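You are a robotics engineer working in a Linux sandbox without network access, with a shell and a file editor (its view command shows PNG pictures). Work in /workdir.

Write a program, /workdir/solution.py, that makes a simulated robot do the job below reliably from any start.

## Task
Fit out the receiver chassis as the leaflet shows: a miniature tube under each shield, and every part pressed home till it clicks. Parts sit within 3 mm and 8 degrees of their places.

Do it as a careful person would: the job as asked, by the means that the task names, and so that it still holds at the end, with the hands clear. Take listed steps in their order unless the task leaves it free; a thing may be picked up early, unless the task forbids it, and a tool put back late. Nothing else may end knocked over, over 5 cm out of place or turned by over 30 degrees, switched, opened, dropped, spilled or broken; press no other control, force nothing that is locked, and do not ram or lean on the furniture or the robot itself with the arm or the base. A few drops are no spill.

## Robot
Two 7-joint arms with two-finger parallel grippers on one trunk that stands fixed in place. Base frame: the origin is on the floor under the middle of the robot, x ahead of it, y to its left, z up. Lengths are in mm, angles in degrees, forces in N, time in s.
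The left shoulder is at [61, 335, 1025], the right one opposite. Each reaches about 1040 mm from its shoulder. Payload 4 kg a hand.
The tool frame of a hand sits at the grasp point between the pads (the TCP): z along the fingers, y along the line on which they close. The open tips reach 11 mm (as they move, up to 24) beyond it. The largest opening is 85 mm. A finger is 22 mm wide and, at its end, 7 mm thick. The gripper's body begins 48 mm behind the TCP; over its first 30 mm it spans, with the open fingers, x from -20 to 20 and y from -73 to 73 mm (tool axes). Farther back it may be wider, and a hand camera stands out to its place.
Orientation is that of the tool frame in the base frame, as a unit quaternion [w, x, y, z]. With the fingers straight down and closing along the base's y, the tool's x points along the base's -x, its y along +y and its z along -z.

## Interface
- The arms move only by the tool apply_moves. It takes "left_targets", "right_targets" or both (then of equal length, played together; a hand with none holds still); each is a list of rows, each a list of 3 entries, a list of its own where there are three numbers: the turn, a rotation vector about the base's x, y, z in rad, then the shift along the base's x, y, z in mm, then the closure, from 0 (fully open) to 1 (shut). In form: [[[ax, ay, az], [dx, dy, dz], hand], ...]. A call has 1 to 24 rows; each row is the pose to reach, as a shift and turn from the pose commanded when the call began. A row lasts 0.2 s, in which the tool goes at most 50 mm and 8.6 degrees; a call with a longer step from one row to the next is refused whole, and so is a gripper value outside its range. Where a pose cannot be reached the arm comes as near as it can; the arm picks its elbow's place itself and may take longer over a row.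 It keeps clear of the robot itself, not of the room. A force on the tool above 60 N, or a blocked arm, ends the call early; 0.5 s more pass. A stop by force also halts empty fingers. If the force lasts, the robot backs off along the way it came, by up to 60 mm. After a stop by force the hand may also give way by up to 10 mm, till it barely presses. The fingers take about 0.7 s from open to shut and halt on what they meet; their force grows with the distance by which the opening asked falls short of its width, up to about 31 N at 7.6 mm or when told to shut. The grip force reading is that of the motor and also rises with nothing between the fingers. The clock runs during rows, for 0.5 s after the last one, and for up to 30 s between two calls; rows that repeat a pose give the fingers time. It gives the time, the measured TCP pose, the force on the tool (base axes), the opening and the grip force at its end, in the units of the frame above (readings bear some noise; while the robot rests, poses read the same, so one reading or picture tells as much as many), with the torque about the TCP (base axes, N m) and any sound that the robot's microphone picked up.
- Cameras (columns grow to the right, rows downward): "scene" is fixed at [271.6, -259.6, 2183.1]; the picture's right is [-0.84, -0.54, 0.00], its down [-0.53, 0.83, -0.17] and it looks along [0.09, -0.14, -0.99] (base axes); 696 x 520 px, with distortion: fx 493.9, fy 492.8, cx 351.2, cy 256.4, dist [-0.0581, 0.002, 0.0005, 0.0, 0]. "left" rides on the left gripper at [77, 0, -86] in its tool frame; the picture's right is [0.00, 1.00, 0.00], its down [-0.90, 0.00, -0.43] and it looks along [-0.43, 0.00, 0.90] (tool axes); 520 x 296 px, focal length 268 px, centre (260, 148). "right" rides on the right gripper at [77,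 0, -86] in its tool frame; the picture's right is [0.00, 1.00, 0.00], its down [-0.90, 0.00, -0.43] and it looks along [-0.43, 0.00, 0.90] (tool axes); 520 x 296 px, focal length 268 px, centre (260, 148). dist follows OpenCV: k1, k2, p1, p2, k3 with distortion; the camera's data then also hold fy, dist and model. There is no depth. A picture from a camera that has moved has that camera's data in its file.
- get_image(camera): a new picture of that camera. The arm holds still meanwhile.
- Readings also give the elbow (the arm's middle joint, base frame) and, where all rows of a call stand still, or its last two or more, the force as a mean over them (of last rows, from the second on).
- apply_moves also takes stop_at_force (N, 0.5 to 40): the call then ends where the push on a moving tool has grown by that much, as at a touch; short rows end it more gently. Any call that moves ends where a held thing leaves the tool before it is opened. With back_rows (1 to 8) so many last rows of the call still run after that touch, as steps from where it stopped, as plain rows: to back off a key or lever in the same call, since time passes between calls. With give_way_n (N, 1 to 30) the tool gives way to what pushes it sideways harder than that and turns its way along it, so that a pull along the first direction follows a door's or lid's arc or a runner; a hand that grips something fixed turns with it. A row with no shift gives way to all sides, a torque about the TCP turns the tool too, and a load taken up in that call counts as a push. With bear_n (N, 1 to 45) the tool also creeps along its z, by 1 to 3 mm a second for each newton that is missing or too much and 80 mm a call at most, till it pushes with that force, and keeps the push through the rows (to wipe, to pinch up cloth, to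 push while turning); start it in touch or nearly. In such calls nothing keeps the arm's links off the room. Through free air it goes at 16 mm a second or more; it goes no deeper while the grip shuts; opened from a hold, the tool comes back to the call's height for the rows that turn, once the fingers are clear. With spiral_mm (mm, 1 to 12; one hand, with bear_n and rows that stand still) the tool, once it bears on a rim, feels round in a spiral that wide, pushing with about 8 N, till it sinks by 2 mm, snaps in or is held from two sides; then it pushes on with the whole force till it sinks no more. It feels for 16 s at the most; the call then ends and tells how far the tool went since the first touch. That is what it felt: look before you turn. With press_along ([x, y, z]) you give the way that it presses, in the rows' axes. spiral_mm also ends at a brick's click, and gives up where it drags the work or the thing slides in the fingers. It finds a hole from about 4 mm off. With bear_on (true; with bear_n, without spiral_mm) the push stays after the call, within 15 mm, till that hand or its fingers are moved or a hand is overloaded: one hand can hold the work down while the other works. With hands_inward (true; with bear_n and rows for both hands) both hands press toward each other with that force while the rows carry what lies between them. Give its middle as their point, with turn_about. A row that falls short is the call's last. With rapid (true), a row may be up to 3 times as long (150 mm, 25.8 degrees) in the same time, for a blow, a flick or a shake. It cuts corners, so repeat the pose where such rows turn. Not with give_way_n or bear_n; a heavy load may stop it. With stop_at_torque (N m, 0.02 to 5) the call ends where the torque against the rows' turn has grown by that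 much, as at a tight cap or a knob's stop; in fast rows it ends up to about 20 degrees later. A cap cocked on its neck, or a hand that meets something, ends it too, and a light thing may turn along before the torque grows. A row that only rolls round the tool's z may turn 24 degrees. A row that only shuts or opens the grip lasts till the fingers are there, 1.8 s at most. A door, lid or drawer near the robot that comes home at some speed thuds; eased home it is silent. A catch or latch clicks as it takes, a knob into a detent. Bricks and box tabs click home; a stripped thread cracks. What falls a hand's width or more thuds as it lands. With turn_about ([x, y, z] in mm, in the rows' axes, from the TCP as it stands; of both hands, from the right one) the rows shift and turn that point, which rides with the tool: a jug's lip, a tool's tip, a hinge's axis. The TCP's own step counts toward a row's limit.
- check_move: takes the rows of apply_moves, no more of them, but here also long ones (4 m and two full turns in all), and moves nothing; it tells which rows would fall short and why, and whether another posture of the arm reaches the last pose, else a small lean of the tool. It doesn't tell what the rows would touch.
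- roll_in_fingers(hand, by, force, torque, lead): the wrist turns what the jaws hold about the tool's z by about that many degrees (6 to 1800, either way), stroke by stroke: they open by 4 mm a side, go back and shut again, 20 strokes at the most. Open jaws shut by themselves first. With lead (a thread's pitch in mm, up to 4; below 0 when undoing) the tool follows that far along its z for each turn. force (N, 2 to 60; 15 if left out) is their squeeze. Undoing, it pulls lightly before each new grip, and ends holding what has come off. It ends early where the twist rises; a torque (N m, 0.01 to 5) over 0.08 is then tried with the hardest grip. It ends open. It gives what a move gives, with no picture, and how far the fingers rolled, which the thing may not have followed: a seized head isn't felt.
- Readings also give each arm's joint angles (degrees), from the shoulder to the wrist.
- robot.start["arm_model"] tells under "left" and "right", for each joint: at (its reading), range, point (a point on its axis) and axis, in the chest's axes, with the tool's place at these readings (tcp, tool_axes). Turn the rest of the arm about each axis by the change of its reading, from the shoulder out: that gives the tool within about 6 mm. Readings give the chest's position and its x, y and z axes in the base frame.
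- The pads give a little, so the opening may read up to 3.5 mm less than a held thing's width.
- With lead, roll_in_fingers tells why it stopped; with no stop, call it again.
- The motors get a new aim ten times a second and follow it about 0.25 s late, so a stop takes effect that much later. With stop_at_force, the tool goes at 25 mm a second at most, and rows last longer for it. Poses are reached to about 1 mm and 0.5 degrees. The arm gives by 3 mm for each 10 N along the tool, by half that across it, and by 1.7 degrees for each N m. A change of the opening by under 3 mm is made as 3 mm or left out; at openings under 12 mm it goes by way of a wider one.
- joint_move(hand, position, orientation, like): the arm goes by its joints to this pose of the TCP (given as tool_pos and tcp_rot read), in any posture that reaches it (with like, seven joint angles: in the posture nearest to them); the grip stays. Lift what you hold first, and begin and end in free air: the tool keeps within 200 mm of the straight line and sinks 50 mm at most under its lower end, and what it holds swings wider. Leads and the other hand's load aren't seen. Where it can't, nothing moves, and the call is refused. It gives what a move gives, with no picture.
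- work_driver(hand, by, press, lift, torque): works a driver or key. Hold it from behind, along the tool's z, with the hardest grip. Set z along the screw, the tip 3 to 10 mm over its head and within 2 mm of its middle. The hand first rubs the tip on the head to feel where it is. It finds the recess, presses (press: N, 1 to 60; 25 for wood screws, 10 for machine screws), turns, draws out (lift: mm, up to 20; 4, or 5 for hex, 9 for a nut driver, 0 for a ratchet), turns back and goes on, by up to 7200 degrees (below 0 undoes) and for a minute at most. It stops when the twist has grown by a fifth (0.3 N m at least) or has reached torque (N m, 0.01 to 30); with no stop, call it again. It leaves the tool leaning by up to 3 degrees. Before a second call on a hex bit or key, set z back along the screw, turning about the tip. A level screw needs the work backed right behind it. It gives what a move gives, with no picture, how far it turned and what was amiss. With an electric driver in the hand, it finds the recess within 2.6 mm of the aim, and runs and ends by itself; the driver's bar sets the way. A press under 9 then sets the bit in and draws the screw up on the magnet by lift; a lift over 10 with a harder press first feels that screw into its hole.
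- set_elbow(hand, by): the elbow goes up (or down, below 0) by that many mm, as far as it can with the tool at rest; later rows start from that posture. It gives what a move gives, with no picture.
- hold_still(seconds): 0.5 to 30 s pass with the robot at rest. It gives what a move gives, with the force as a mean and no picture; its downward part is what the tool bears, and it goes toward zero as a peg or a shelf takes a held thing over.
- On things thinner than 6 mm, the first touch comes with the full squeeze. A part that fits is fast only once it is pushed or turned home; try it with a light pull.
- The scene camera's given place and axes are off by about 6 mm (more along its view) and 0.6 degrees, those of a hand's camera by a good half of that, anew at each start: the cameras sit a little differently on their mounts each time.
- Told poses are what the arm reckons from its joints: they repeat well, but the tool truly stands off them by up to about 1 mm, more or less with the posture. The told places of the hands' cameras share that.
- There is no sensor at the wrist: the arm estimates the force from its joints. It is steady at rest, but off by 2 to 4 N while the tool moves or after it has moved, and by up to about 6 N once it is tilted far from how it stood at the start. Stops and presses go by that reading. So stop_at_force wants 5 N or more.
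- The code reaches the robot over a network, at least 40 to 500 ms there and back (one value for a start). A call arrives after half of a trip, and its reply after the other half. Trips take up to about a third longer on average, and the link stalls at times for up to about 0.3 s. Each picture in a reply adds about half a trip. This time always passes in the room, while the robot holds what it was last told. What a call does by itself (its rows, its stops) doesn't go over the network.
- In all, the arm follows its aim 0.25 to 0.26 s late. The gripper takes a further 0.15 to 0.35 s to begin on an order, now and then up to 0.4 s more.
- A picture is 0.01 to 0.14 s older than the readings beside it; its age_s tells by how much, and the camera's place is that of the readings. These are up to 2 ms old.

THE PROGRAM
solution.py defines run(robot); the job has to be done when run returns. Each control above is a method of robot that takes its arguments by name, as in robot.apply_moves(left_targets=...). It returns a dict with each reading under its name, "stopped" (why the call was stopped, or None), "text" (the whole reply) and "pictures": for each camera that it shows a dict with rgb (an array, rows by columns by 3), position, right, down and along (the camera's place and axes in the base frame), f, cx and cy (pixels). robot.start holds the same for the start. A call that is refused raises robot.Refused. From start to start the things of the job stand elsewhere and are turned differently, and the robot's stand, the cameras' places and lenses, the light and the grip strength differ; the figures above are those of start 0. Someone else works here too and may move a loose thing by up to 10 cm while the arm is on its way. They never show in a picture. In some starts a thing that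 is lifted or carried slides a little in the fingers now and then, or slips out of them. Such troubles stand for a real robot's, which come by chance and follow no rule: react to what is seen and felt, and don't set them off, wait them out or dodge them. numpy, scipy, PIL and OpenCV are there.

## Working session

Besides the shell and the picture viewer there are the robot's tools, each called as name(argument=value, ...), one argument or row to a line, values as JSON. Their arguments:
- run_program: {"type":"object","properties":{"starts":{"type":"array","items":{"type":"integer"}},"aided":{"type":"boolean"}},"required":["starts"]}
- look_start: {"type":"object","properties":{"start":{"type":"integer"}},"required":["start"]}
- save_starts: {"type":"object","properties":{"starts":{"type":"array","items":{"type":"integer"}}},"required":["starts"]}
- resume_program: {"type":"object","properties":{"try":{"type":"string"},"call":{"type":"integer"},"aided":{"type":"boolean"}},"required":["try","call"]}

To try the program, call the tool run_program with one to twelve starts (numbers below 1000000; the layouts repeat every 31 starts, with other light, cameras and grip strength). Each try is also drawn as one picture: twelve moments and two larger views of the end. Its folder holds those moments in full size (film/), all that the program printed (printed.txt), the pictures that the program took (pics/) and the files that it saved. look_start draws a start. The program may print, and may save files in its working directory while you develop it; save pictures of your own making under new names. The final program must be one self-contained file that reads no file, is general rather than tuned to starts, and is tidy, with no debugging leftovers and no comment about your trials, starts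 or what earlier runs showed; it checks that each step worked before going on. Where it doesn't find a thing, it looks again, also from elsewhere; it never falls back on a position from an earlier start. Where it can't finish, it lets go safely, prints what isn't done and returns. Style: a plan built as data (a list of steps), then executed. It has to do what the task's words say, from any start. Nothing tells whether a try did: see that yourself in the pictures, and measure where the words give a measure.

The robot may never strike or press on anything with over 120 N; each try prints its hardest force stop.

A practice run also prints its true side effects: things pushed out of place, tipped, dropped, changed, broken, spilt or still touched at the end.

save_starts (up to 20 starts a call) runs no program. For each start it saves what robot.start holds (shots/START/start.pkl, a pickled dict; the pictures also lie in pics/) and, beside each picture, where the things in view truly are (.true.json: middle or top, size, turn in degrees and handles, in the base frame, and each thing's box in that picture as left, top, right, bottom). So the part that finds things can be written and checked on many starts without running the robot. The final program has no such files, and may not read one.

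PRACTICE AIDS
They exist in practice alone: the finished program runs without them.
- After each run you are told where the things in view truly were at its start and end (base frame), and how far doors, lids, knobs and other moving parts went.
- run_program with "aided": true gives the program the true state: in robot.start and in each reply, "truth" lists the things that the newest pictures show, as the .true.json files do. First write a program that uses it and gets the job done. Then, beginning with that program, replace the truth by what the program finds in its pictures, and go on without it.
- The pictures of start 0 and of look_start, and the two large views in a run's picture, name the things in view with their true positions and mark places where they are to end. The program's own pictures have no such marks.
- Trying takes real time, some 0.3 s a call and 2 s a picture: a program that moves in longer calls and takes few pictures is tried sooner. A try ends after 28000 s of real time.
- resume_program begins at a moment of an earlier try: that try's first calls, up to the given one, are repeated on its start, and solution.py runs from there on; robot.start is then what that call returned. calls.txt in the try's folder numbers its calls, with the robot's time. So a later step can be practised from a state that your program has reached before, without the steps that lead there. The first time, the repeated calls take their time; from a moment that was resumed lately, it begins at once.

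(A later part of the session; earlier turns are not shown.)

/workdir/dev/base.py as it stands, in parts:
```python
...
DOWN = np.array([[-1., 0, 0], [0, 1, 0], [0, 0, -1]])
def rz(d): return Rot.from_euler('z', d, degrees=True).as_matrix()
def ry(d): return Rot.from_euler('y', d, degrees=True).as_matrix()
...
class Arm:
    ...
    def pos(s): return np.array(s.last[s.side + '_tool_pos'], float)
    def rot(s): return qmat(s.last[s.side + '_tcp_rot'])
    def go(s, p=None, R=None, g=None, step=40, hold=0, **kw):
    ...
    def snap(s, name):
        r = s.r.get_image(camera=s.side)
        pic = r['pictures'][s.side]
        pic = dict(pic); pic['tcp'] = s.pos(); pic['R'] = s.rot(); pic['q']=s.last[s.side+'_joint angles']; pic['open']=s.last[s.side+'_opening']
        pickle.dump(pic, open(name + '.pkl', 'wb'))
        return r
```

run_program(
  starts=[0],
  aided=true,
)

```text
start 0: the program ran to its end; ended at 28 s after 25 calls; force stops 0; side effects: none; picture: runs/004_start0/film.png
truly, at the start (base frame, mm): filter capacitor middle [782.0, -393.0, 784.0], turned -92.0 degrees; tall glass tube middle [802.0, 130.0, 793.0], turned -93.0 degrees; short glass tube middle [780.0, -443.0, 782.0], turned -92.0 degrees; black metal tube middle [799.0, 80.0, 776.0], turned -93.0 degrees; red metal tube middle [747.0, 83.0, 776.0], turned -93.0 degrees; miniature tube middle [646.0, 138.0, 775.0], turned -93.0 degrees; tube shield middle [643.0, 88.0, 783.0], turned -93.0 degrees; miniature tube middle [695.0, 85.0, 775.0], turned -93.0 degrees; tube shield middle [698.0, 135.0, 783.0], turned -93.0 degrees; miniature tube middle [624.0, -436.0, 775.0], turned -92.0 degrees; tube shield middle [626.0, -386.0, 783.0], turned -92.0 degrees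; miniature tube middle [678.0, -388.0, 775.0], turned -92.0 degrees; tube shield middle [676.0, -438.0, 783.0], turned -92.0 degrees; red coil can middle [730.0, -391.0, 777.0], turned -92.0 degrees; yellow coil can middle [750.0, 132.0, 777.0], turned -93.0 degrees; green coil can middle [728.0, -441.0, 777.0], turned -92.0 degrees
truly, at the end (base frame, mm): filter capacitor middle [782.0, -393.0, 784.0], turned -92.0 degrees; tall glass tube middle [802.0, 130.0, 793.0], turned -93.0 degrees; short glass tube middle [780.0, -443.0, 782.0], turned -92.0 degrees; black metal tube middle [799.0, 80.0, 776.0], turned -93.0 degrees; red metal tube middle [747.0, 83.0, 776.0], turned -93.0 degrees; miniature tube middle [646.0, 138.0, 775.0], turned -93.0 degrees; tube shield middle [643.0, 88.0, 783.0], turned -93.0 degrees; miniature tube middle [695.0, 85.0, 775.0], turned -93.0 degrees; tube shield middle [698.0, 135.0, 783.0], turned -93.0 degrees; miniature tube middle [624.0, -436.0, 775.0], turned -92.0 degrees; tube shield middle [626.0, -386.0, 783.0], turned -92.0 degrees; miniature tube middle [678.0, -388.0, 775.0], turned -92.0 degrees; tube shield middle [676.0, -438.0, 783.0], turned -92.0 degrees; red coil can middle [730.0, -391.0, 777.0], turned -92.0 degrees; yellow coil can middle [750.0, 132.0, 777.0], turned -93.0 degrees; green coil can middle [728.0, -441.0, 777.0], turned -92.0 degrees
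time: 2.9
left_tool_pos: [434.5, 151.4, 1052.7]
left_tcp_rot: [0.0, 0.001, 1.0, 0.0]
left_wrist_force: [-0.5, 0.0, -2.3]
left_ft_torque: [-0.06, -0.07, 0.01]
left_opening: 85.0
left_grip_force: 0.0
left_joint angles: [8.1, 16.5, -23.2, 87.2, 6.6, 77.6, 148.2]
left_elbow: [176.8, 319.2, 1429.0]
right_tool_pos: [500.7, -299.7, 1050.4]
right_tcp_rot: [-0.001, 0.001, 1.0, -0.002]
right_wrist_force: [0.3, 0.3, -0.5]
right_ft_torque: [-0.11, 0.05, 0.11]
right_opening: 85.0
right_grip_force: 0.1
right_joint angles: [22.6, 19.4, 26.8, 83.7, -8.6, 79.1, -175.5]
right_elbow: [194.2, -281.0, 1421.1]
right joints allow a turn about the tool's z of: [0.0, -360.0]
chest position: [-0.1, -0.1, 1024.8]
chest axes: [[1.0, 0.0, 0.0], [0.0, 1.0, 0.0001], [0.0, -0.0001, 1.0]]
['stopped', 'text', 'time', 'left_tool_pos', 'left_tcp_rot', 'left_wrist_force', 'left_ft_torque', 'left_opening', 'left_grip_force', 'left_joint angles', 'left_elbow', 'right_tool_pos', 'right_tcp_rot', 'right_wrist_force', 'right_ft_torque', 'right_opening', 'right_grip_force', 'right_joint angles', 'right_elbow', "right joints allow a turn about the tool's z of", 'chest position', 'chest axes', 'truth', 'pictures'] []
taken
['stopped', 'text', 'taken', 'truth', 'pictures']
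[ 800.3 -129.   961. ] [40.5, 67.4, 86.3, 47.9, -74.4, 77.7, -171.5]
[ 810.2 -109.7  967. ] [38.6, 73.4, 103.5, 41.2, -91.1, 86.3, -175.1]
[ 810.5 -258.9  966.7] [31.5, 72.3, 101.9, 54.1, -92.9, 87.0, -155.2]
[ 781.3 -260.6  876.6] [37.7, 79.4, 99.5, 70.9, -97.3, 81.6, -145.1]
[ 780.7 -110.3  876.6] [47.1, 80.9, 101.4, 60.4, -93.7, 80.0, -165.2]
```

```bash
cd /workdir; ls runs/004_start0 runs/004_start0/pics; cat runs/004_start0/calls.txt | cut -c1-200 | head -30; cat > dev/view.py <<'EOF'
import sys,pickle,cv2,numpy as np
# usage: view.py out scale cols files...
out,scale,cols=sys.argv[1],float(sys.argv[2]),int(sys.argv[3])
ims=[]
for f in sys.argv[4:]:
    im=pickle.load(open(f,'rb'))['rgb'][:,:,::-1] if f.endswith('pkl') else cv2.imread(f)
    im=cv2.resize(np.ascontiguousarray(im[::-1,::-1]),None,fx=scale,fy=scale,interpolation=cv2.INTER_CUBIC)
    cv2.putText(im,f.split('/')[-1],(5,15),0,0.5,(0,255,255),1)
    ims.append(im)
while len(ims)%cols: ims.append(ims[0]*0)
cv2.imwrite(out,np.vstack([np.hstack(ims[i:i+cols]) for i in range(0,len(ims),cols)]))
EOF
cd runs/004_start0; python3 ../../dev/view.py ../../v/a.png 1.8 2 leaf{0,1,2,3,4,5}.pkl;  python3 ../../dev/view.py ../../v/b.png 1.8 2 top{1,2,3,4}.pkl rack*.pkl
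```

```text
runs/004_start0:
calls.txt
film
film.png
leaf0.pkl
leaf1.pkl
leaf2.pkl
leaf3.pkl
leaf4.pkl
leaf5.pkl
pics
printed.txt
rackL.pkl
rackR.pkl
solution.py
top1.pkl
top2.pkl
top3.pkl
top4.pkl

runs/004_start0/pics:
000_left.json
000_left.png
000_right.json
000_right.png
000_scene.json
000_scene.png
004_right.json
004_right.png
006_right.json
006_right.png
008_right.json
008_right.png
011_right.json
011_right.png
013_right.json
013_right.png
015_right.json
015_right.png
018_right.json
018_right.png
020_right.json
020_right.png
022_right.json
022_right.png
025_right.json
025_right.png
027_right.json
027_right.png
029_left.json
029_left.png
1 2.9 s apply_moves
2 5.4 s apply_moves
3 5.5 s get_image
4 7.0 s apply_moves
5 7.1 s get_image
6 9.4 s apply_moves
7 9.5 s get_image
8 11.8 s apply_moves
9 11.9 s get_image
10 14.1 s apply_moves
11 14.2 s get_image
12 16.2 s apply_moves
13 16.4 s get_image
14 17.8 s apply_moves
15 18.0 s get_image
16 20.2 s apply_moves
17 20.3 s get_image
18 22.3 s apply_moves
19 22.4 s get_image
20 23.9 s apply_moves
21 24.0 s get_image
22 25.9 s apply_moves
23 26.0 s get_image
24 28.2 s apply_moves
25 28.4 s get_image
```

View /workdir/v/a.png

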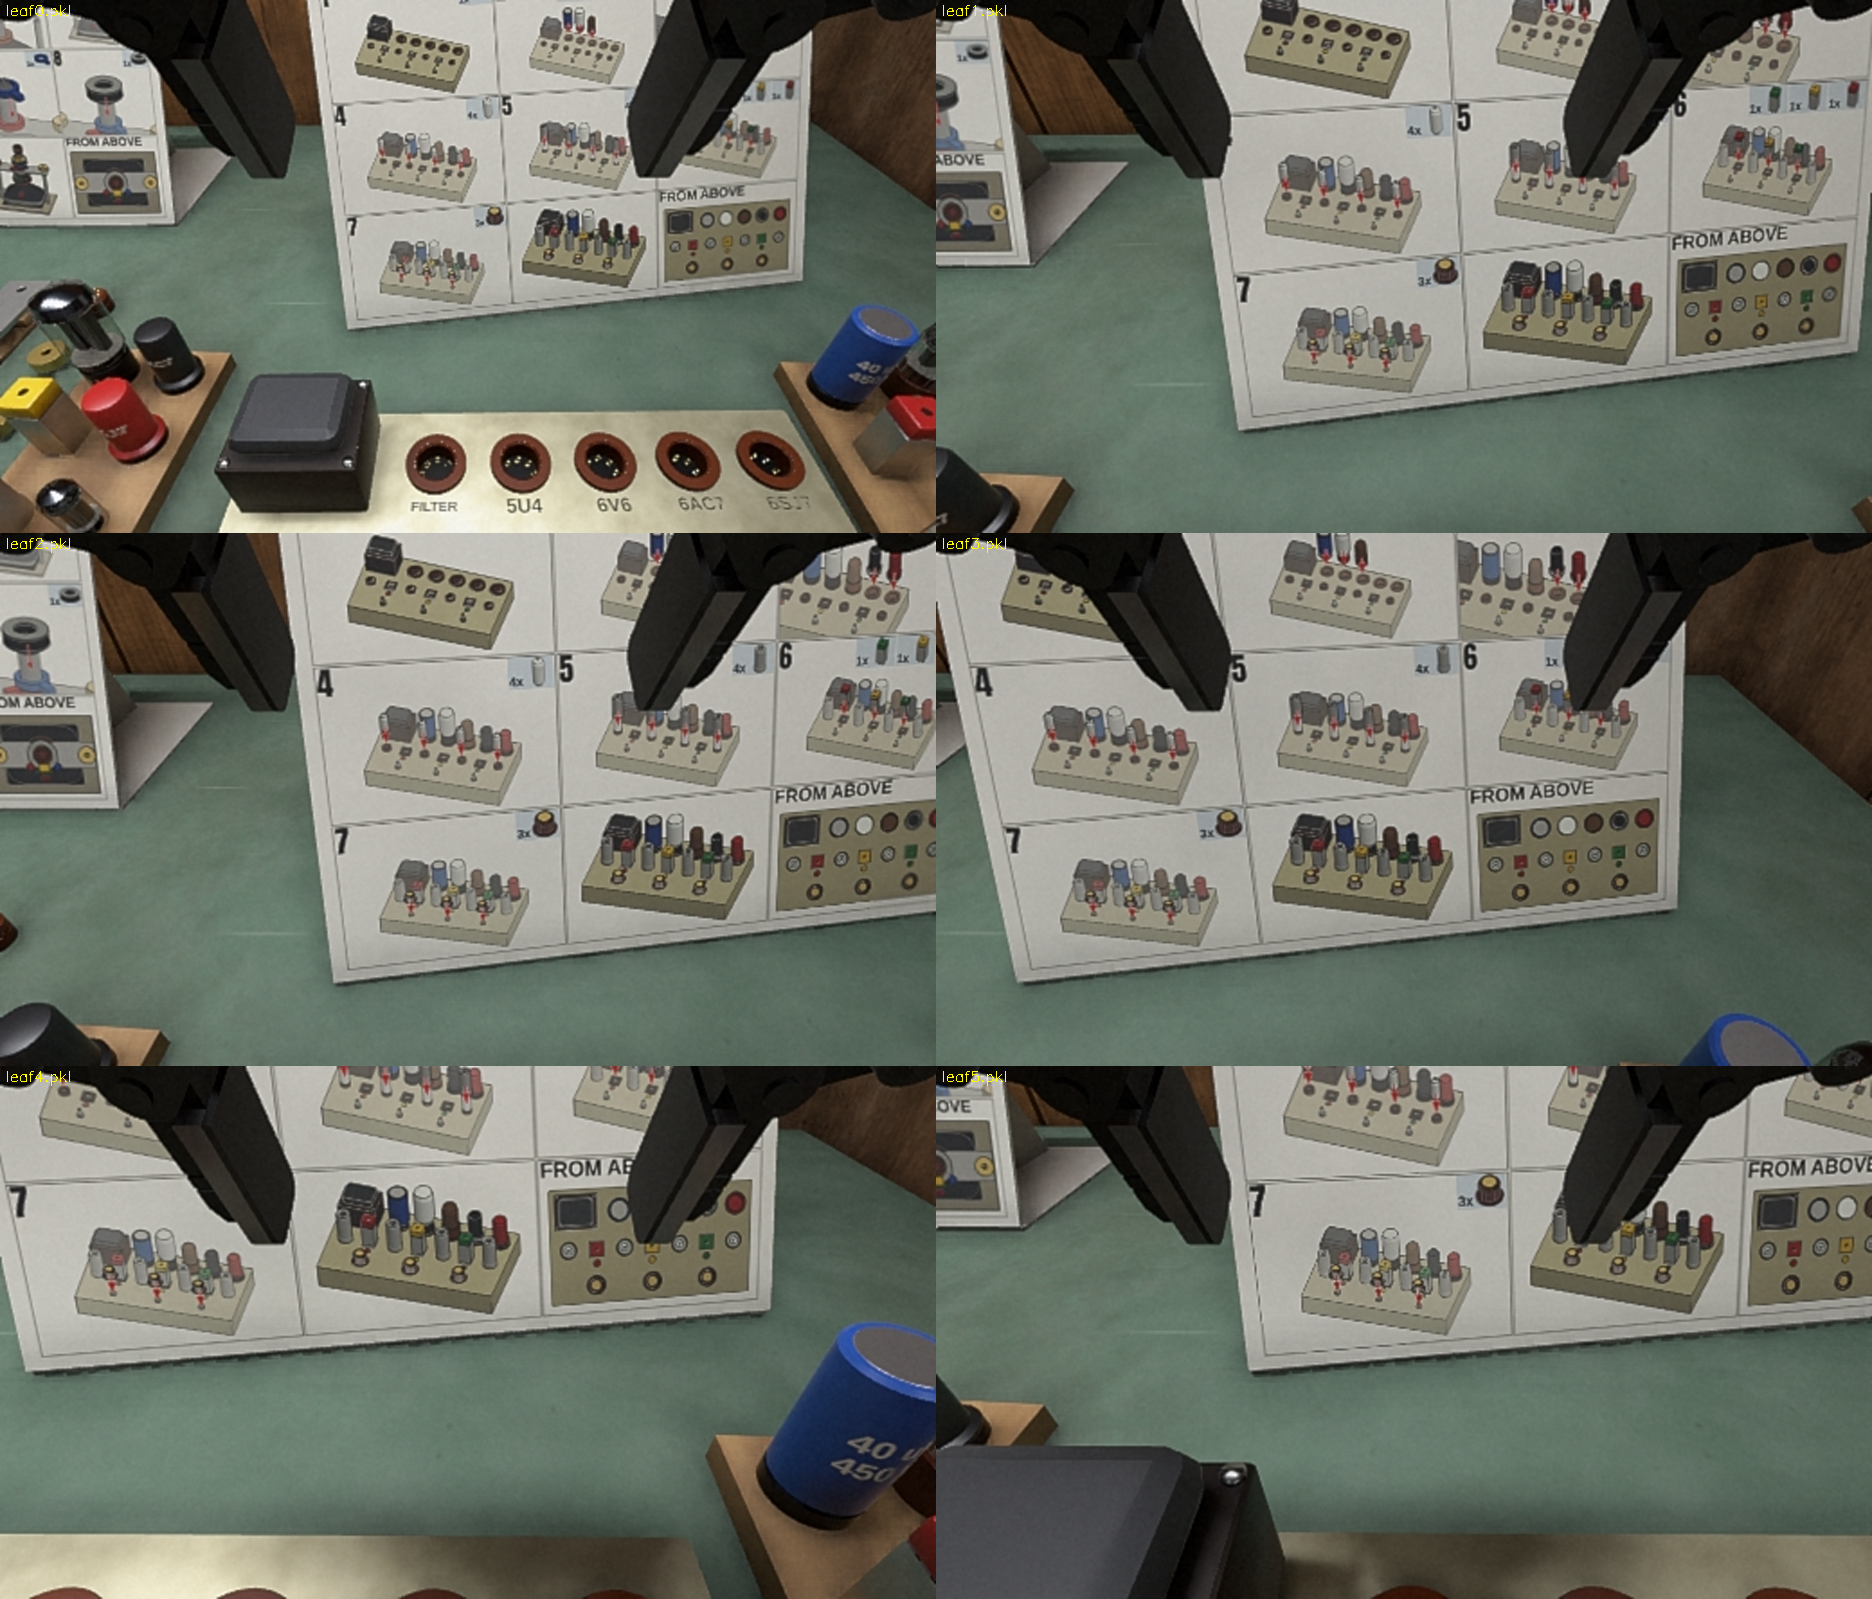

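View /workdir/v/b.png

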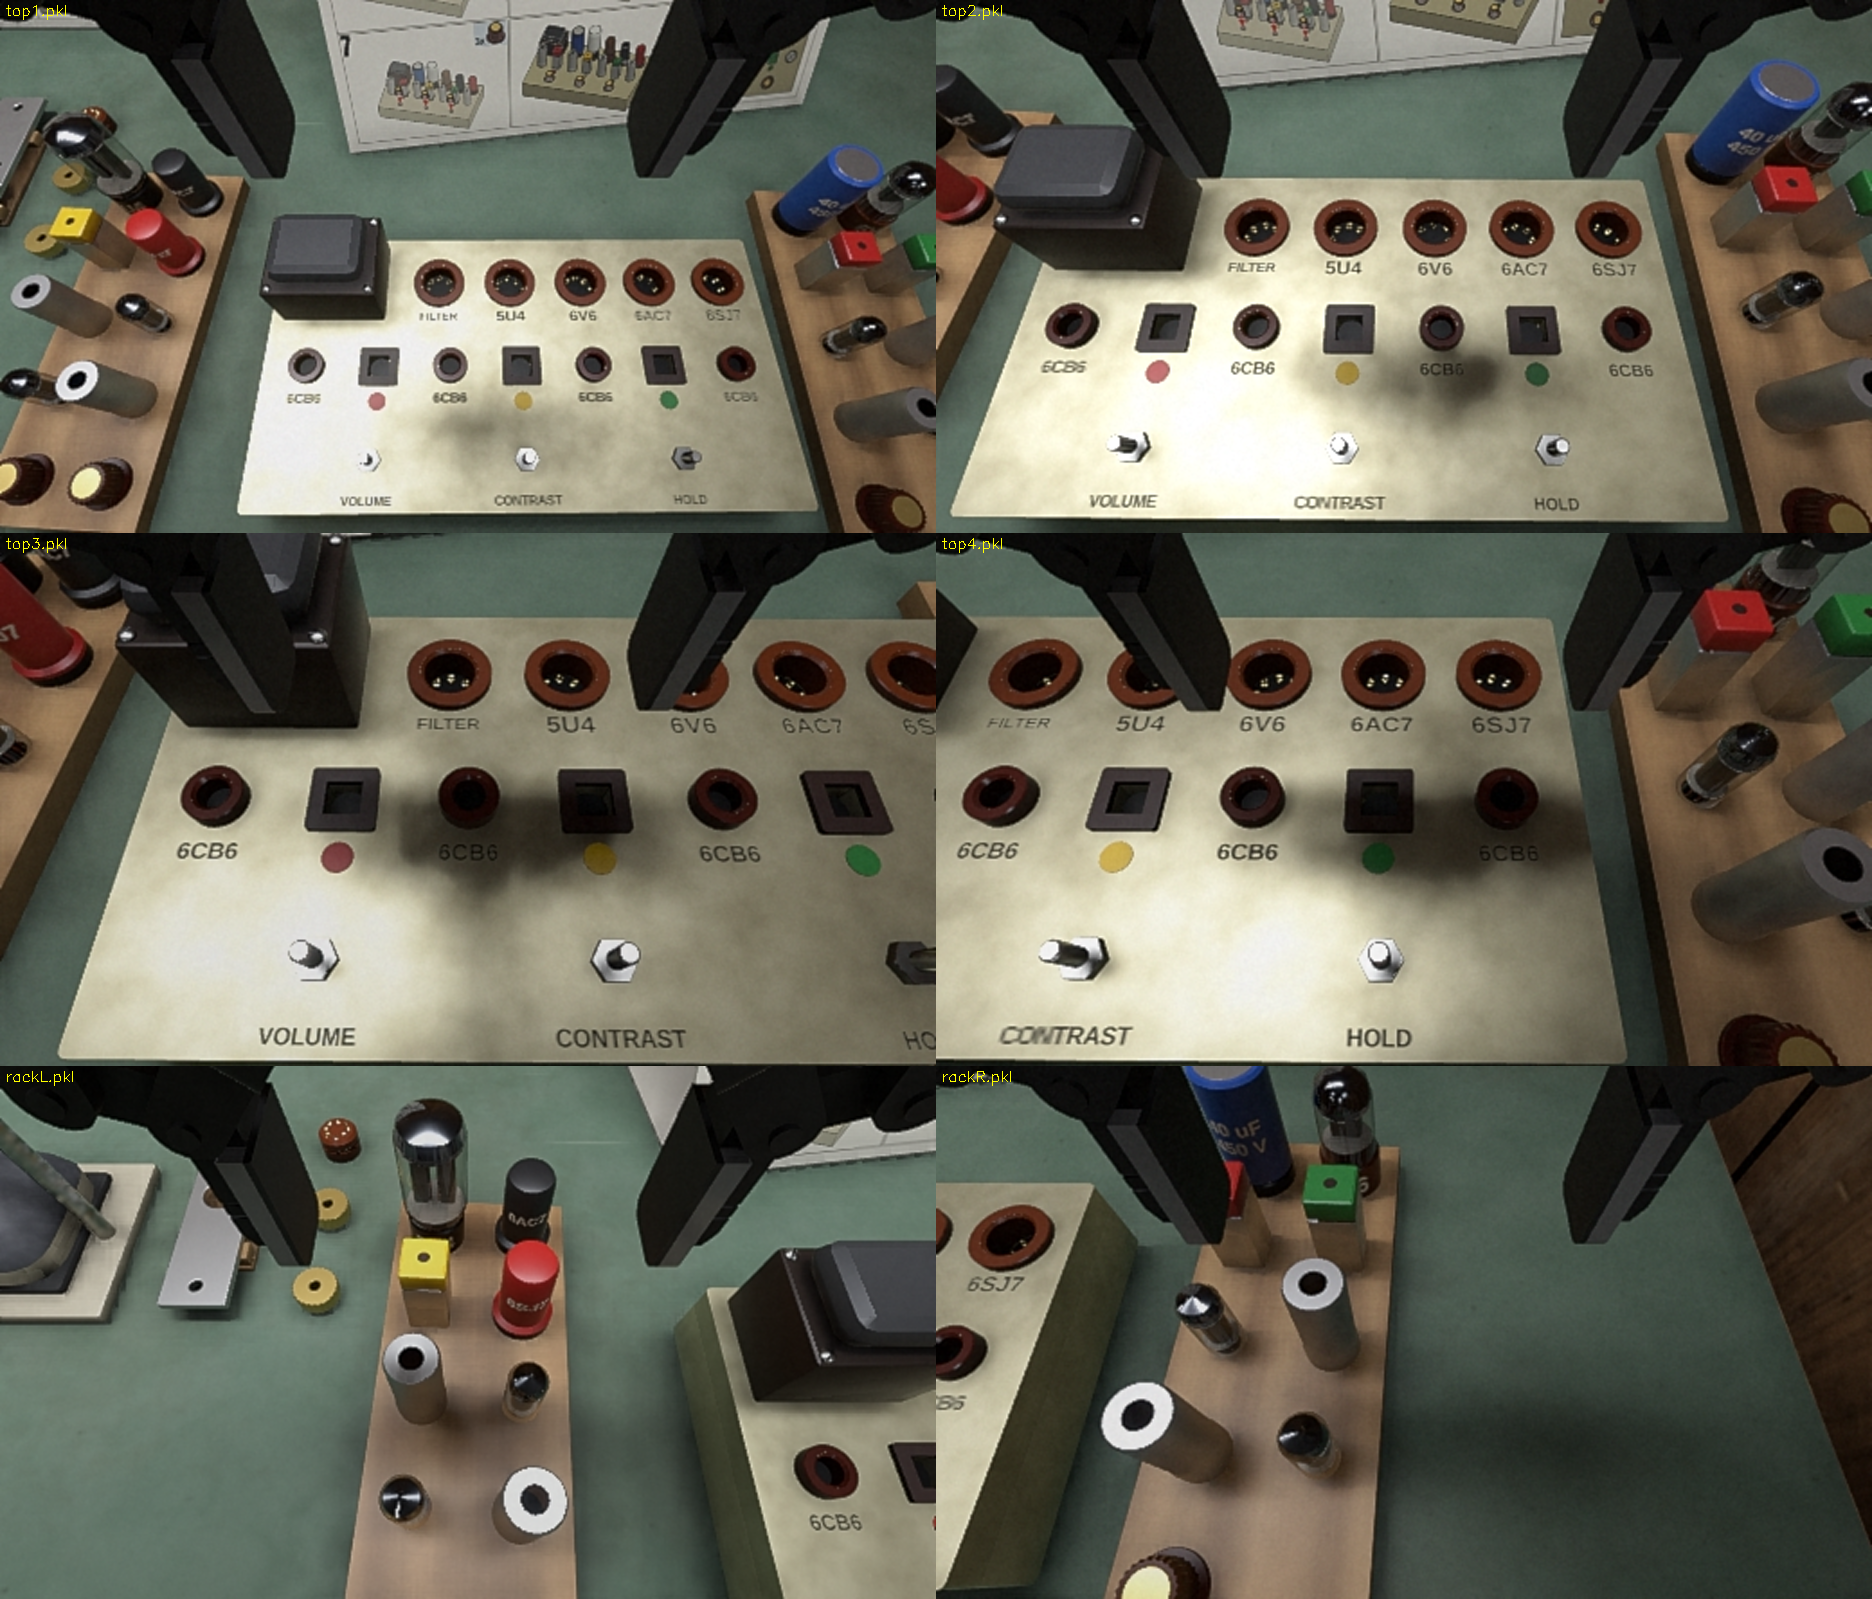

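```bash
cd /workdir; python3 -c "
import json,pickle,numpy as np
from scipy.spatial.transform import Rotation as Rot
np.set_printoptions(precision=1,suppress=True,linewidth=200)
allr=[]
for s in range(31):
    T=json.load(open(f'shots/{s}/pics/000_scene.true.json'))['things']
    st=pickle.load(open(f'shots/{s}/start.pkl','rb'))
    P=np.array([t['centre'] for t in T])
    out=[]
    for idx,grid in (([0,2,13,15,11,12,10,9],None),([1,3,14,4,8,7,5,6],None)):
        G=np.array([[104,25],[104,-25],[52,25],[52,-25],[0,25],[0,-25],[-52,25],[-52,-25]],float)
        Q=P[idx,:2]; a=G-G.mean(0); b=Q-Q.mean(0)
        th=np.arctan2((a[:,0]*b[:,1]-a[:,1]*b[:,0]).sum(),(a*b).sum()); Rm=np.array([[np.cos(th),-np.sin(th)],[np.sin(th),np.cos(th)]])
        c=Q.mean(0)-Rm@G.mean(0); res=(Q-c)@Rm-G
        out.append((c,round(np.degrees(th),1),np.abs(res).max().round(1)))
    cams=[]
    for h in ('left','right'):
        p=st['pictures'][h]; q=st[h+'_tcp_rot']; R=Rot.from_quat([q[1],q[2],q[3],q[0]]).as_matrix()
        cams.append((p['f'],p['cx'],p['cy'],p['rgb'].shape[:2],'dist' in p,R.T@(p['position']-st[h+'_tool_pos']),(R.T@p['along']*100)))
    print(s,out,set(P[:,2])=={784,793,782,776,775,783,777},cams[0][:6],cams[1][:6] if s<3 else cams[1][0], st['right_joint angles'][6],st['left_joint angles'][6])
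"
```

```text
0 [(array([ 677. , -413.3]), np.float64(-2.6), np.float64(0.3)), (array([696.5, 110.2]), np.float64(-3.0), np.float64(0.5))] True (268.3, 260.0, 148.0, (296, 520), False, array([ 76.1,   0.2, -85. ])) (268.3, 260.0, 148.0, (296, 520), False, array([ 75.8,  -0.3, -84.7])) -128.7 148.2
1 [(array([ 679.3, -444. ]), np.float64(-4.4), np.float64(0.6)), (array([677.6,  90.7]), np.float64(-12.4), np.float64(0.6))] True (268.3, 260.0, 148.0, (296, 520), False, array([ 76.7,   0.7, -85.3])) (268.3, 260.0, 148.0, (296, 520), False, array([ 76.2,   0.5, -84.7])) 140.7 138.0
2 [(array([ 652.7, -432.5]), np.float64(12.2), np.float64(0.4)), (array([657.1, 103.9]), np.float64(4.8), np.float64(0.4))] True (268.3, 260.0, 148.0, (296, 520), False, array([ 75.5,  -0.2, -84.9])) (268.3, 260.0, 148.0, (296, 520), False, array([ 75.9,  -0.5, -84.5])) -127.1 141.3
3 [(array([ 681.5, -454.7]), np.float64(19.4), np.float64(0.5)), (array([655.9,  92.7]), np.float64(4.0), np.float64(0.4))] True (268.3, 260.0, 148.0, (296, 520), False, array([ 77.5,  -0.2, -85. ])) 268.3 137.9 143.6
4 [(array([ 689.4, -454. ]), np.float64(14.5), np.float64(0.4)), (array([678.3,  77.4]), np.float64(-4.7), np.float64(0.5))] True (268.3, 260.0, 148.0, (296, 520), False, array([ 76.7,   0.7, -85.2])) 268.3 146.8 144.7
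5 [(array([ 695.5, -406. ]), np.float64(6.6), np.float64(0.4)), (array([664.8,  72. ]), np.float64(3.2), np.float64(0.6))] True (268.3, 260.0, 148.0, (296, 520), False, array([ 77.2,  -0.4, -85.1])) 268.3 -151.7 148.0
6 [(array([ 703. , -436.7]), np.float64(-1.8), np.float64(0.4)), (array([665.4,  99.5]), np.float64(7.0), np.float64(0.4))] True (268.3, 260.0, 148.0, (296, 520), False, array([ 77.4,  -0.7, -85.1])) 268.3 -127.6 -137.5
7 [(array([ 678.2, -446.7]), np.float64(12.4), np.float64(0.5)), (array([651.2,  92.7]), np.float64(-9.6), np.float64(0.5))] True (268.3, 260.0, 148.0, (296, 520), False, array([ 77.6,   0. , -85.2])) 268.3 -151.7 141.5
8 [(array([ 650. , -441.5]), np.float64(11.2), np.float64(0.2)), (array([703. , 102.2]), np.float64(2.5), np.float64(0.5))] True (268.3, 260.0, 148.0, (296, 520), False, array([ 76.1,  -0.3, -83.7])) 268.3 147.9 -136.3
9 [(array([ 655. , -401.3]), np.float64(-0.4), np.float64(0.3)), (array([702. ,  92.8]), np.float64(-1.7), np.float64(0.3))] True (268.3, 260.0, 148.0, (296, 520), False, array([ 77.7,  -0.4, -85.1])) 268.3 -140.2 142.0
10 [(array([ 682.1, -427.4]), np.float64(12.8), np.float64(0.5)), (array([676.5, 116.3]), np.float64(0.6), np.float64(0.3))] True (268.3, 260.0, 148.0, (296, 520), False, array([ 76.6,   0.4, -85.1])) 268.3 -152.4 144.8
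11 [(array([ 647. , -450.5]), np.float64(-2.9), np.float64(0.5)), (array([674., 117.]), np.float64(-2.2), np.float64(0.1))] True (268.3, 260.0, 148.0, (296, 520), False, array([ 76.1,  -0.3, -85.3])) 268.3 139.5 142.5
12 [(array([ 683. , -413.9]), np.float64(7.4), np.float64(0.4)), (array([658.5,  86.6]), np.float64(4.9), np.float64(0.5))] True (268.3, 260.0, 148.0, (296, 520), False, array([ 77.6,   0. , -84.9])) 268.3 143.5 145.6
13 [(array([ 711.9, -435. ]), np.float64(6.1), np.float64(0.6)), (array([662.3,  94.4]), np.float64(-10.1), np.float64(0.6))] True (268.3, 260.0, 148.0, (296, 520), False, array([ 77.6,   0.3, -85. ])) 268.3 140.9 143.4
14 [(array([ 648.8, -416.2]), np.float64(-6.5), np.float64(0.5)), (array([649.2,  98.4]), np.float64(-2.5), np.float64(0.7))] True (268.3, 260.0, 148.0, (296, 520), False, array([ 77.9,  -0.2, -85.1])) 268.3 -150.3 144.4
15 [(array([ 659.2, -406.8]), np.float64(6.4), np.float64(0.5)), (array([719.5,  63.7]), np.float64(-0.6), np.float64(0.3))] True (268.3, 260.0, 148.0, (296, 520), False, array([ 76.3,  -0.6, -85.6])) 268.3 133.8 142.0
16 [(array([ 681.7, -428.7]), np.float64(-2.9), np.float64(0.5)), (array([679.1, 103.1]), np.float64(4.6), np.float64(0.6))] True (268.3, 260.0, 148.0, (296, 520), False, array([ 76.4,  -0.5, -85.4])) 268.3 140.9 142.5
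17 [(array([ 683., -401.]), np.float64(0.0), np.float64(0.0)), (array([664. ,  80.1]), np.float64(7.4), np.float64(0.4))] True (268.3, 260.0, 148.0, (296, 520), False, array([ 75.9,   0.1, -85.4])) 268.3 135.0 139.7
18 [(array([ 680.5, -431.6]), np.float64(14.9), np.float64(0.4)), (array([654.1,  97. ]), np.float64(-4.4), np.float64(0.3))] True (268.3, 260.0, 148.0, (296, 520), False, array([ 76.7,  -0.3, -85.3])) 268.3 137.4 144.5
19 [(array([ 661.9, -402. ]), np.float64(-2.2), np.float64(0.8)), (array([716.9, 104.4]), np.float64(6.9), np.float64(0.5))] True (268.3, 260.0, 148.0, (296, 520), False, array([ 76.1,  -0.6, -84.9])) 268.3 147.1 141.8
20 [(array([ 657.8, -443.4]), np.float64(-12.1), np.float64(0.6)), (array([670.3,  79.5]), np.float64(-6.1), np.float64(0.4))] True (268.3, 260.0, 148.0, (296, 520), False, array([ 76.3,   0.4, -85.5])) 268.3 145.8 149.5
21 [(array([ 707.4, -421.1]), np.float64(6.5), np.float64(0.6)), (array([671.4,  89.6]), np.float64(-3.0), np.float64(0.6))] True (268.3, 260.0, 148.0, (296, 520), False, array([ 77.4,  -0.2, -85.5])) 268.3 136.3 142.1
22 [(array([ 671.8, -439.5]), np.float64(10.0), np.float64(0.5)), (array([670.8,  97.7]), np.float64(-8.6), np.float64(0.5))] True (268.3, 260.0, 148.0, (296, 520), False, array([ 76.4,   0.5, -85.7])) 268.3 136.8 -134.4
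23 [(array([ 667. , -421.9]), np.float64(0.3), np.float64(0.4)), (array([676.1, 101. ]), np.float64(4.4), np.float64(0.3))] True (268.3, 260.0, 148.0, (296, 520), False, array([ 77.5,   0.5, -85.3])) 268.3 -127.8 141.3
24 [(array([ 658.8, -446.2]), np.float64(-12.9), np.float64(0.5)), (array([669.5,  73.1]), np.float64(1.4), np.float64(0.4))] True (268.3, 260.0, 148.0, (296, 520), False, array([ 77.5,   0.4, -85.2])) 268.3 -124.3 -137.1
25 [(array([ 649.3, -398. ]), np.float64(2.2), np.float64(0.7)), (array([657.5, 117.3]), np.float64(-1.7), np.float64(0.3))] True (268.3, 260.0, 148.0, (296, 520), False, array([ 76.7,  -0.6, -85.5])) 268.3 148.5 141.4
26 [(array([ 665.2, -449.7]), np.float64(9.6), np.float64(0.5)), (array([662.5,  82.7]), np.float64(-1.5), np.float64(0.3))] True (268.3, 260.0, 148.0, (296, 520), False, array([ 76.3,  -0.7, -85.4])) 268.3 -154.1 141.2
27 [(array([ 688.7, -452.5]), np.float64(-20.2), np.float64(0.4)), (array([642.5, 116.1]), np.float64(-0.8), np.float64(0.4))] True (268.3, 260.0, 148.0, (296, 520), False, array([ 76.3,  -0.5, -85.2])) 268.3 -121.8 141.7
28 [(array([ 685., -431.]), np.float64(0.0), np.float64(0.0)), (array([679.5, 118.3]), np.float64(-0.7), np.float64(0.3))] True (268.3, 260.0, 148.0, (296, 520), False, array([ 77. ,  -0.3, -85.4])) 268.3 140.9 -136.2
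29 [(array([ 670.2, -421.5]), np.float64(-11.0), np.float64(0.5)), (array([699. , 114.4]), np.float64(-0.3), np.float64(0.4))] True (268.3, 260.0, 148.0, (296, 520), False, array([ 77.4,  -0.2, -85.1])) 268.3 -127.0 143.2
30 [(array([ 655.9, -425.2]), np.float64(-11.8), np.float64(0.6)), (array([685.7,  92. ]), np.float64(7.8), np.float64(0.4))] True (268.3, 260.0, 148.0, (296, 520), False, array([ 76.9,  -0.9, -84.8])) 268.3 -126.1 -135.5
```

```bash
cd /workdir; cat > dev/kin.py <<'EOF'
import numpy as np, pickle
from scipy.spatial.transform import Rotation as Rot
from scipy.optimize import least_squares
exec(open('/workdir/dev/base.py').read())
ST=pickle.load(open('/workdir/shots/0/start.pkl','rb'))
def fk(side,q,st=ST):
    m=st['arm_model'][side]; R=np.eye(3); t=np.zeros(3); pts=[]
    for i in range(7):
        a=np.array(m['axis'][i]); a/=np.linalg.norm(a); p=np.array(m['point'][i])
        pts.append(R@p+t)
        Ri=Rot.from_rotvec(a*np.radians(q[i]-m['at'][i])).as_matrix()
        t=t+R@(p-Ri@p); R=R@Ri
    c=np.array(st['chest position'])
    return R@np.array(m['tcp'])+t+c, R@np.array(m['tool_axes']).T, np.array(pts)+c
def ik(side,p,R,q0):
    def f(q):
        pp,RR,_=fk(side,q); return np.r_[pp-p,200*Rot.from_matrix(RR@R.T).as_rotvec(),0.01*(q-q0)]
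    rg=np.array(ST['arm_model'][side]['range'])
    s=least_squares(f,np.array(q0,float),bounds=(rg[:,0],rg[:,1])); return s.x,np.linalg.norm(s.fun[:6])
def ori(yaw,tilt): return rz(yaw)@ry(-tilt)@rz(180)@DOWN
if __name__=='__main__':
    np.set_printoptions(precision=1,suppress=True)
    for side,p in (('right',[600,-330,980]),('left',[600,200,980]),('right',[700,-150,950]),('right',[800,-420,900])):
        q,e=ik(side,np.array(p),ori(0,25),[0,30,0,80,0,50,0]); print(side,p,q,e,fk(side,q)[2][3])
    print(fk('right',[40.5, 67.4, 86.3, 47.9, -74.4, 77.7, -171.5])[0])
EOF
python3 dev/kin.py
python3 -c "
import pickle,glob,numpy as np
np.set_printoptions(precision=2,suppress=True)
for f in sorted(glob.glob('runs/004_start0/*.pkl')):
    p=pickle.load(open(f,'rb')); print(f,p['tcp'],p['R'].T@(p['position']-p['tcp']),p['R'].T@p['along']*100,p['R'].T@p['right']*100,p['q'])
"
```

```text
right [600, -330, 980] [ -0.5  19.4  -0.4 101.5   0.2  34.1   0. ] 0.001762655523550501 [ 199.3 -336.6 1421.7]
left [600, 200, 980] [ 20.4  21.7   4.   97.9   9.3  36.8 -23.2] 0.0032850339688832338 [ 207.9  280.8 1415.7]
right [700, -150, 950] [ 23.2  37.    6.8  77.5   5.5  42.  -21.9] 0.002092141272408929 [ 295.6 -235.  1360.2]
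right [800, -420, 900] [-9.8 50.2 -2.8 61.1 -2.1 44.   9.6] 0.0013915502056128927 [ 377.5 -390.1 1294.2]
[ 800.  -128.8  961.1]
runs/004_start0/leaf0.pkl [ 680.9 -130.5 1000.6] [ 77.35   0.17 -84.31] [-42.98  -0.21  90.3 ] [ -0.14 100.     0.18] [58.9, 59.3, 93.2, 76.5, -69.7, 76.4, -158.8]
runs/004_start0/leaf1.pkl [ 800.3 -129.   961. ] [ 76.77  -0.24 -84.6 ] [-43.03  -0.08  90.27] [  0.06 100.     0.12] [40.5, 67.4, 86.3, 47.9, -74.4, 77.7, -171.5]
runs/004_start0/leaf2.pkl [ 810.2 -109.7  967. ] [ 76.69   0.01 -84.34] [-43.11  -0.06  90.24] [  0.16 100.     0.14] [38.6, 73.4, 103.5, 41.2, -91.1, 86.3, -175.1]
runs/004_start0/leaf3.pkl [ 810.5 -258.9  966.7] [ 76.83  -0.27 -84.52] [-43.18  -0.03  90.2 ] [ -0.01 100.     0.03] [31.5, 72.3, 101.9, 54.1, -92.9, 87.0, -155.2]
runs/004_start0/leaf4.pkl [ 781.3 -260.6  876.6] [ 76.91   0.17 -84.34] [-43.18  -0.15  90.2 ] [  0.06 100.     0.19] [37.7, 79.4, 99.5, 70.9, -97.3, 81.6, -145.1]
runs/004_start0/leaf5.pkl [ 780.7 -110.3  876.6] [ 76.82  -0.1  -84.07] [-43.09  -0.04  90.24] [ -0.   100.01   0.05] [47.1, 80.9, 101.4, 60.4, -93.7, 80.0, -165.2]
runs/004_start0/rackL.pkl [699.9 110.2 899.8] [ 76.34  -0.15 -84.2 ] [-43.21  -0.07  90.19] [ -0.02 100.     0.07] [14.2, 61.2, -18.3, 34.2, 15.9, 86.2, 155.7]
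runs/004_start0/rackR.pkl [ 661.  -469.6  876.8] [ 76.18  -0.97 -85.22] [-43.09  -0.4   90.24] [-0.2  99.99  0.36] [14.8, 72.9, 91.5, 62.3, -75.8, 99.3, -130.5]
runs/004_start0/top1.pkl [ 660.6 -129.8  999.5] [ 75.97  -0.34 -84.85] [-43.11   0.02  90.23] [ -0.08 100.    -0.05] [38.1, 61.3, 83.0, 40.5, -65.5, 107.3, -175.6]
runs/004_start0/top2.pkl [ 659.7 -189.7  925.6] [ 75.3   -0.28 -84.95] [-42.9   -0.21  90.33] [  0.06 100.     0.27] [40.2, 69.9, 94.8, 58.3, -75.2, 104.1, -158.6]
runs/004_start0/top3.pkl [ 660.4 -119.6  856.6] [ 75.8   -0.17 -85.16] [-42.95  -0.12  90.31] [  0.04 100.     0.16] [45.3, 75.7, 91.9, 58.0, -78.9, 98.9, -165.6]
runs/004_start0/top4.pkl [ 660.4 -259.7  856.9] [ 76.11  -1.27 -85.07] [-42.94  -0.33  90.31] [ -0.14 100.     0.31] [36.6, 74.8, 92.5, 67.8, -77.3, 98.0, -147.0]
```

```bash
cd /workdir; cat >> dev/base.py <<'EOF'
def ori(yaw, tilt): return rz(yaw) @ ry(-tilt) @ rz(180) @ DOWN
def quat(R):
    q = Rot.from_matrix(R).as_quat(); return [q[3], q[0], q[1], q[2]]
CAM = np.array([77., 0, -85.5]); ALONG = np.array([-.43, 0, .903])
def aim(pt, dist, R): return np.array(pt) - R @ (CAM + dist * ALONG)
EOF
cat > dev/e2.py <<'EOF'
def run(robot):
    R = Arm(robot, 'right'); L = Arm(robot, 'left')
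    for A, p, like in ((L, [560, 330, 1020], [0, 18, 0, 100, 0, 36, 0]), (R, [560, -330, 1020], [0, 18, 0, 100, 0, 36, 0])):
        A.go([480, p[1], 1050])
        A.last = robot.joint_move(hand=A.side, position=p, orientation=quat(ori(0, 25)), like=like)
        print(A.last['text']); A.p = np.array(p, float); A.R = ori(0, 25)
    def shot(A, name, pt, dist, yaw, tilt):
        Rm = ori(yaw, tilt); p = aim(pt, dist, Rm)
        r = A.go(p, Rm, hold=2)
        print(name, np.round(p, 1), np.round(A.pos() - p, 2), np.round(np.degrees(Rot.from_matrix(A.rot() @ Rm.T).as_rotvec()), 2), r[A.side + '_joint angles'], r[A.side + '_wrist_force'])
        A.snap(name)
    c = [690, -150, 785]
    for i, (pt, d, yaw, tilt) in enumerate([(c, 330, 0, 25), (c, 230, 0, 25), ([690, -80, 785], 220, 0, 25), ([690, -230, 785], 220, 0, 25), (c, 260, 45, 25), (c, 260, 80, 20),
             (c, 260, -45, 25), ([660, -200, 785], 260, -70, 15), (c, 260, 0, 45), (c, 260, 0, 62), ([640, -150, 785], 260, 0, 10), ([700, -60, 785], 260, 30, 60)]):
        shot(R, 'cR%02d' % i, pt, d, yaw, tilt)
    c = [677, -413, 790]
    for i, (pt, d, yaw, tilt) in enumerate([(c, 300, 0, 25), ([740, -413, 790], 230, 0, 30), ([600, -413, 780], 210, 0, 25), (c, 260, -40, 30), (c, 260, -40, 60), (c, 260, 0, 60)]):
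        shot(R, 'rR%02d' % i, pt, d, yaw, tilt)
    R.go([560, -400, 1020], ori(0, 25))
    c = [696, 110, 790]
    for i, (pt, d, yaw, tilt) in enumerate([(c, 300, 0, 25), ([750, 110, 790], 230, -10, 30), ([620, 110, 780], 210, 0, 25), (c, 260, -50, 30), (c, 270, -60, 60), (c, 260, 0, 60), (c, 260, 40, 40)]):
        shot(L, 'rL%02d' % i, pt, d, yaw, tilt)
    for i, (pt, d, yaw, tilt) in enumerate([([690, -80, 785], 280, -20, 30), ([690, -130, 785], 260, -40, 35), ([660, -100, 785], 260, -80, 25), ([660, -80, 785], 240, 0, 25)]):
        shot(L, 'cL%02d' % i, pt, d, yaw, tilt)
EOF
cat dev/base.py dev/e2.py > solution.py
```

```text
(no output)
```

run_program(
  starts=[0],
)

```text
start 0: the program ran to its end; ended at 99 s after 63 calls; force stops 0; side effects: none; picture: runs/005_start0/film.png
truly, at the start (base frame, mm): filter capacitor middle [782.0, -393.0, 784.0], turned -92.0 degrees; tall glass tube middle [802.0, 130.0, 793.0], turned -93.0 degrees; short glass tube middle [780.0, -443.0, 782.0], turned -92.0 degrees; black metal tube middle [799.0, 80.0, 776.0], turned -93.0 degrees; red metal tube middle [747.0, 83.0, 776.0], turned -93.0 degrees; miniature tube middle [646.0, 138.0, 775.0], turned -93.0 degrees; tube shield middle [643.0, 88.0, 783.0], turned -93.0 degrees; miniature tube middle [695.0, 85.0, 775.0], turned -93.0 degrees; tube shield middle [698.0, 135.0, 783.0], turned -93.0 degrees; miniature tube middle [624.0, -436.0, 775.0], turned -92.0 degrees; tube shield middle [626.0, -386.0, 783.0], turned -92.0 degrees; miniature tube middle [678.0, -388.0, 775.0], turned -92.0 degrees; tube shield middle [676.0, -438.0, 783.0], turned -92.0 degrees; red coil can middle [730.0, -391.0, 777.0], turned -92.0 degrees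; yellow coil can middle [750.0, 132.0, 777.0], turned -93.0 degrees; green coil can middle [728.0, -441.0, 777.0], turned -92.0 degrees
truly, at the end (base frame, mm): filter capacitor middle [782.0, -393.0, 784.0], turned -92.0 degrees; tall glass tube middle [802.0, 130.0, 793.0], turned -93.0 degrees; short glass tube middle [780.0, -443.0, 782.0], turned -92.0 degrees; black metal tube middle [799.0, 80.0, 776.0], turned -93.0 degrees; red metal tube middle [747.0, 83.0, 776.0], turned -93.0 degrees; miniature tube middle [646.0, 138.0, 775.0], turned -93.0 degrees; tube shield middle [643.0, 88.0, 783.0], turned -93.0 degrees; miniature tube middle [695.0, 85.0, 775.0], turned -93.0 degrees; tube shield middle [698.0, 135.0, 783.0], turned -93.0 degrees; miniature tube middle [624.0, -436.0, 775.0], turned -92.0 degrees; tube shield middle [626.0, -386.0, 783.0], turned -92.0 degrees; miniature tube middle [678.0, -388.0, 775.0], turned -92.0 degrees; tube shield middle [676.0, -438.0, 783.0], turned -92.0 degrees; red coil can middle [730.0, -391.0, 777.0], turned -92.0 degrees; yellow coil can middle [750.0, 132.0, 777.0], turned -93.0 degrees; green coil can middle [728.0, -441.0, 777.0], turned -92.0 degrees
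 65.5, 71.7, 135.9, 15.6, -41.8, -76.0] [-0.2, 1.0, -0.3]
cR10 [ 648.3 -150.   938.1] [ 0.35  0.2  -0.06] [ 0.23 -0.1   0.02] [11.8, 40.4, -12.8, 69.9, 13.3, 61.5, -26.4] [0.4, 2.1, 0.0]
cR11 [ 603.1 -115.9  889.8] [ 0.59 -0.06 -0.18] [ 0.1   0.32 -0.18] [17.2, 38.5, 4.0, 130.6, 19.7, -50.2, -7.4] [0.3, 2.3, -0.2]
rR00 [ 645.8 -413.   980. ] [-0.17 -0.4  -0.21] [ 0.2  -0.18  0.16] [-39.3, 33.1, -45.6, 90.5, 32.1, 42.4, -15.6] [-0.4, 1.6, 0.0]
rR01 [ 697.9 -413.   906.8] [ 0.03  0.1  -0.07] [-0.14 -0.02  0.08] [-31.2, 40.5, -35.1, 91.8, 40.4, 27.6, -22.9] [0.3, 1.7, 0.3]
rR02 [ 568. -413.  880.] [ 0.15  0.4  -0.29] [ 0.11 -0.07  0.02] [-37.9, 31.2, -35.3, 113.2, 41.3, 19.5, -26.2] [0.1, 2.0, -0.6]
rR03 [ 642.9 -384.4  936.7] [0.39 0.19 0.02] [-0.09 -0.05  0.05] [-0.5, 30.7, -8.9, 95.3, 42.3, 40.3, -75.8] [-0.7, 1.8, -0.1]
rR04 [ 591.3 -341.1  894.8] [ 0.21 -0.42  0.22] [-0.12 -0.02 -0.06] [36.6, 40.1, 14.4, 123.0, 102.4, 45.7, -162.5] [0.9, 2.3, 1.3]
rR05 [ 565.1 -413.   894.8] [-0.52 -0.1   0.12] [-0.1  -0.   -0.06] [-53.5, 48.9, -48.8, 142.2, 174.3, 55.8, -139.1] [0.3, 3.2, 0.6]
rL00 [664.8 110.  980. ] [ 0.23 -0.3   0.29] [-0.   -0.07  0.  ] [26.8, 33.1, 3.4, 78.6, 11.4, 45.8, -30.6] [0.1, 1.2, -1.7]
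rL01 [708.5 117.3 906.8] [-0.11  0.28  0.03] [0.04 0.11 0.15] [20.0, 39.6, -0.7, 84.0, 12.5, 27.5, -20.2] [-0.1, 2.2, -0.4]
rL02 [588. 110. 880.] [-0.25  0.6   0.01] [-0.06 -0.29 -0.25] [36.5, 32.7, 11.4, 102.0, 13.4, 23.9, -39.1] [0.6, 2.4, -0.7]
rL03 [667.4 144.1 936.7] [ 0.01  0.11 -0.08] [ 0.17 -0.11  0.32] [-15.3, 41.8, -40.1, 85.1, 12.5, 36.1, 30.1] [1.5, 1.0, -1.9]
rL04 [637.2 211.8 903. ] [-0.02  0.4   0.08] [0.03 0.17 0.11] [-52.4, 70.4, -70.6, 102.9, 15.6, 16.3, 65.3] [-2.5, 3.1, -0.4]
rL05 [584.1 110.  894.8] [ 0.08 -0.1   0.42] [-0.2  -0.1  -0.11] [8.7, 49.4, -45.6, 126.7, -51.7, -75.1, 34.9] [1.1, 1.6, -0.3]
rL06 [642.9  65.5 926.7] [-0.32 -0.06 -0.42] [ 0.08 -0.04 -0.15] [20.3, 55.9, -48.4, 71.0, -101.2, -86.4, 63.3] [2.0, 0.7, -1.1]
cL00 [646.7 -64.2 951.6] [-0.09 -0.06  0.38] [ 0.14 -0.04 -0.11] [8.9, 56.8, -67.3, 72.5, -102.9, -64.5, 120.9] [-0.7, 0.4, -0.5]
cL01 [646.2 -93.3 927.2] [-0.15 -0.11 -0.04] [ 0.28 -0.12  0.15] [3.2, 61.9, -72.2, 78.4, -97.4, -53.0, 135.7] [-1.2, 1.3, -0.7]
cL02 [654.5 -68.9 935. ] [-3.32 -9.67 -3.5 ] [-3.68 -1.93 15.99] [1.0, 78.7, -101.7, 65.6, -92.7, -76.3, 175.6] [-0.5, 1.8, -1.4]
cL03 [628.3 -80.  915. ] [ -3.79 -10.    -3.1 ] [ 1.33 -4.11 16.32] [24.7, 72.8, -82.6, 55.9, -79.2, -97.0, 86.6] [1.8, 0.3, -1.5]
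```

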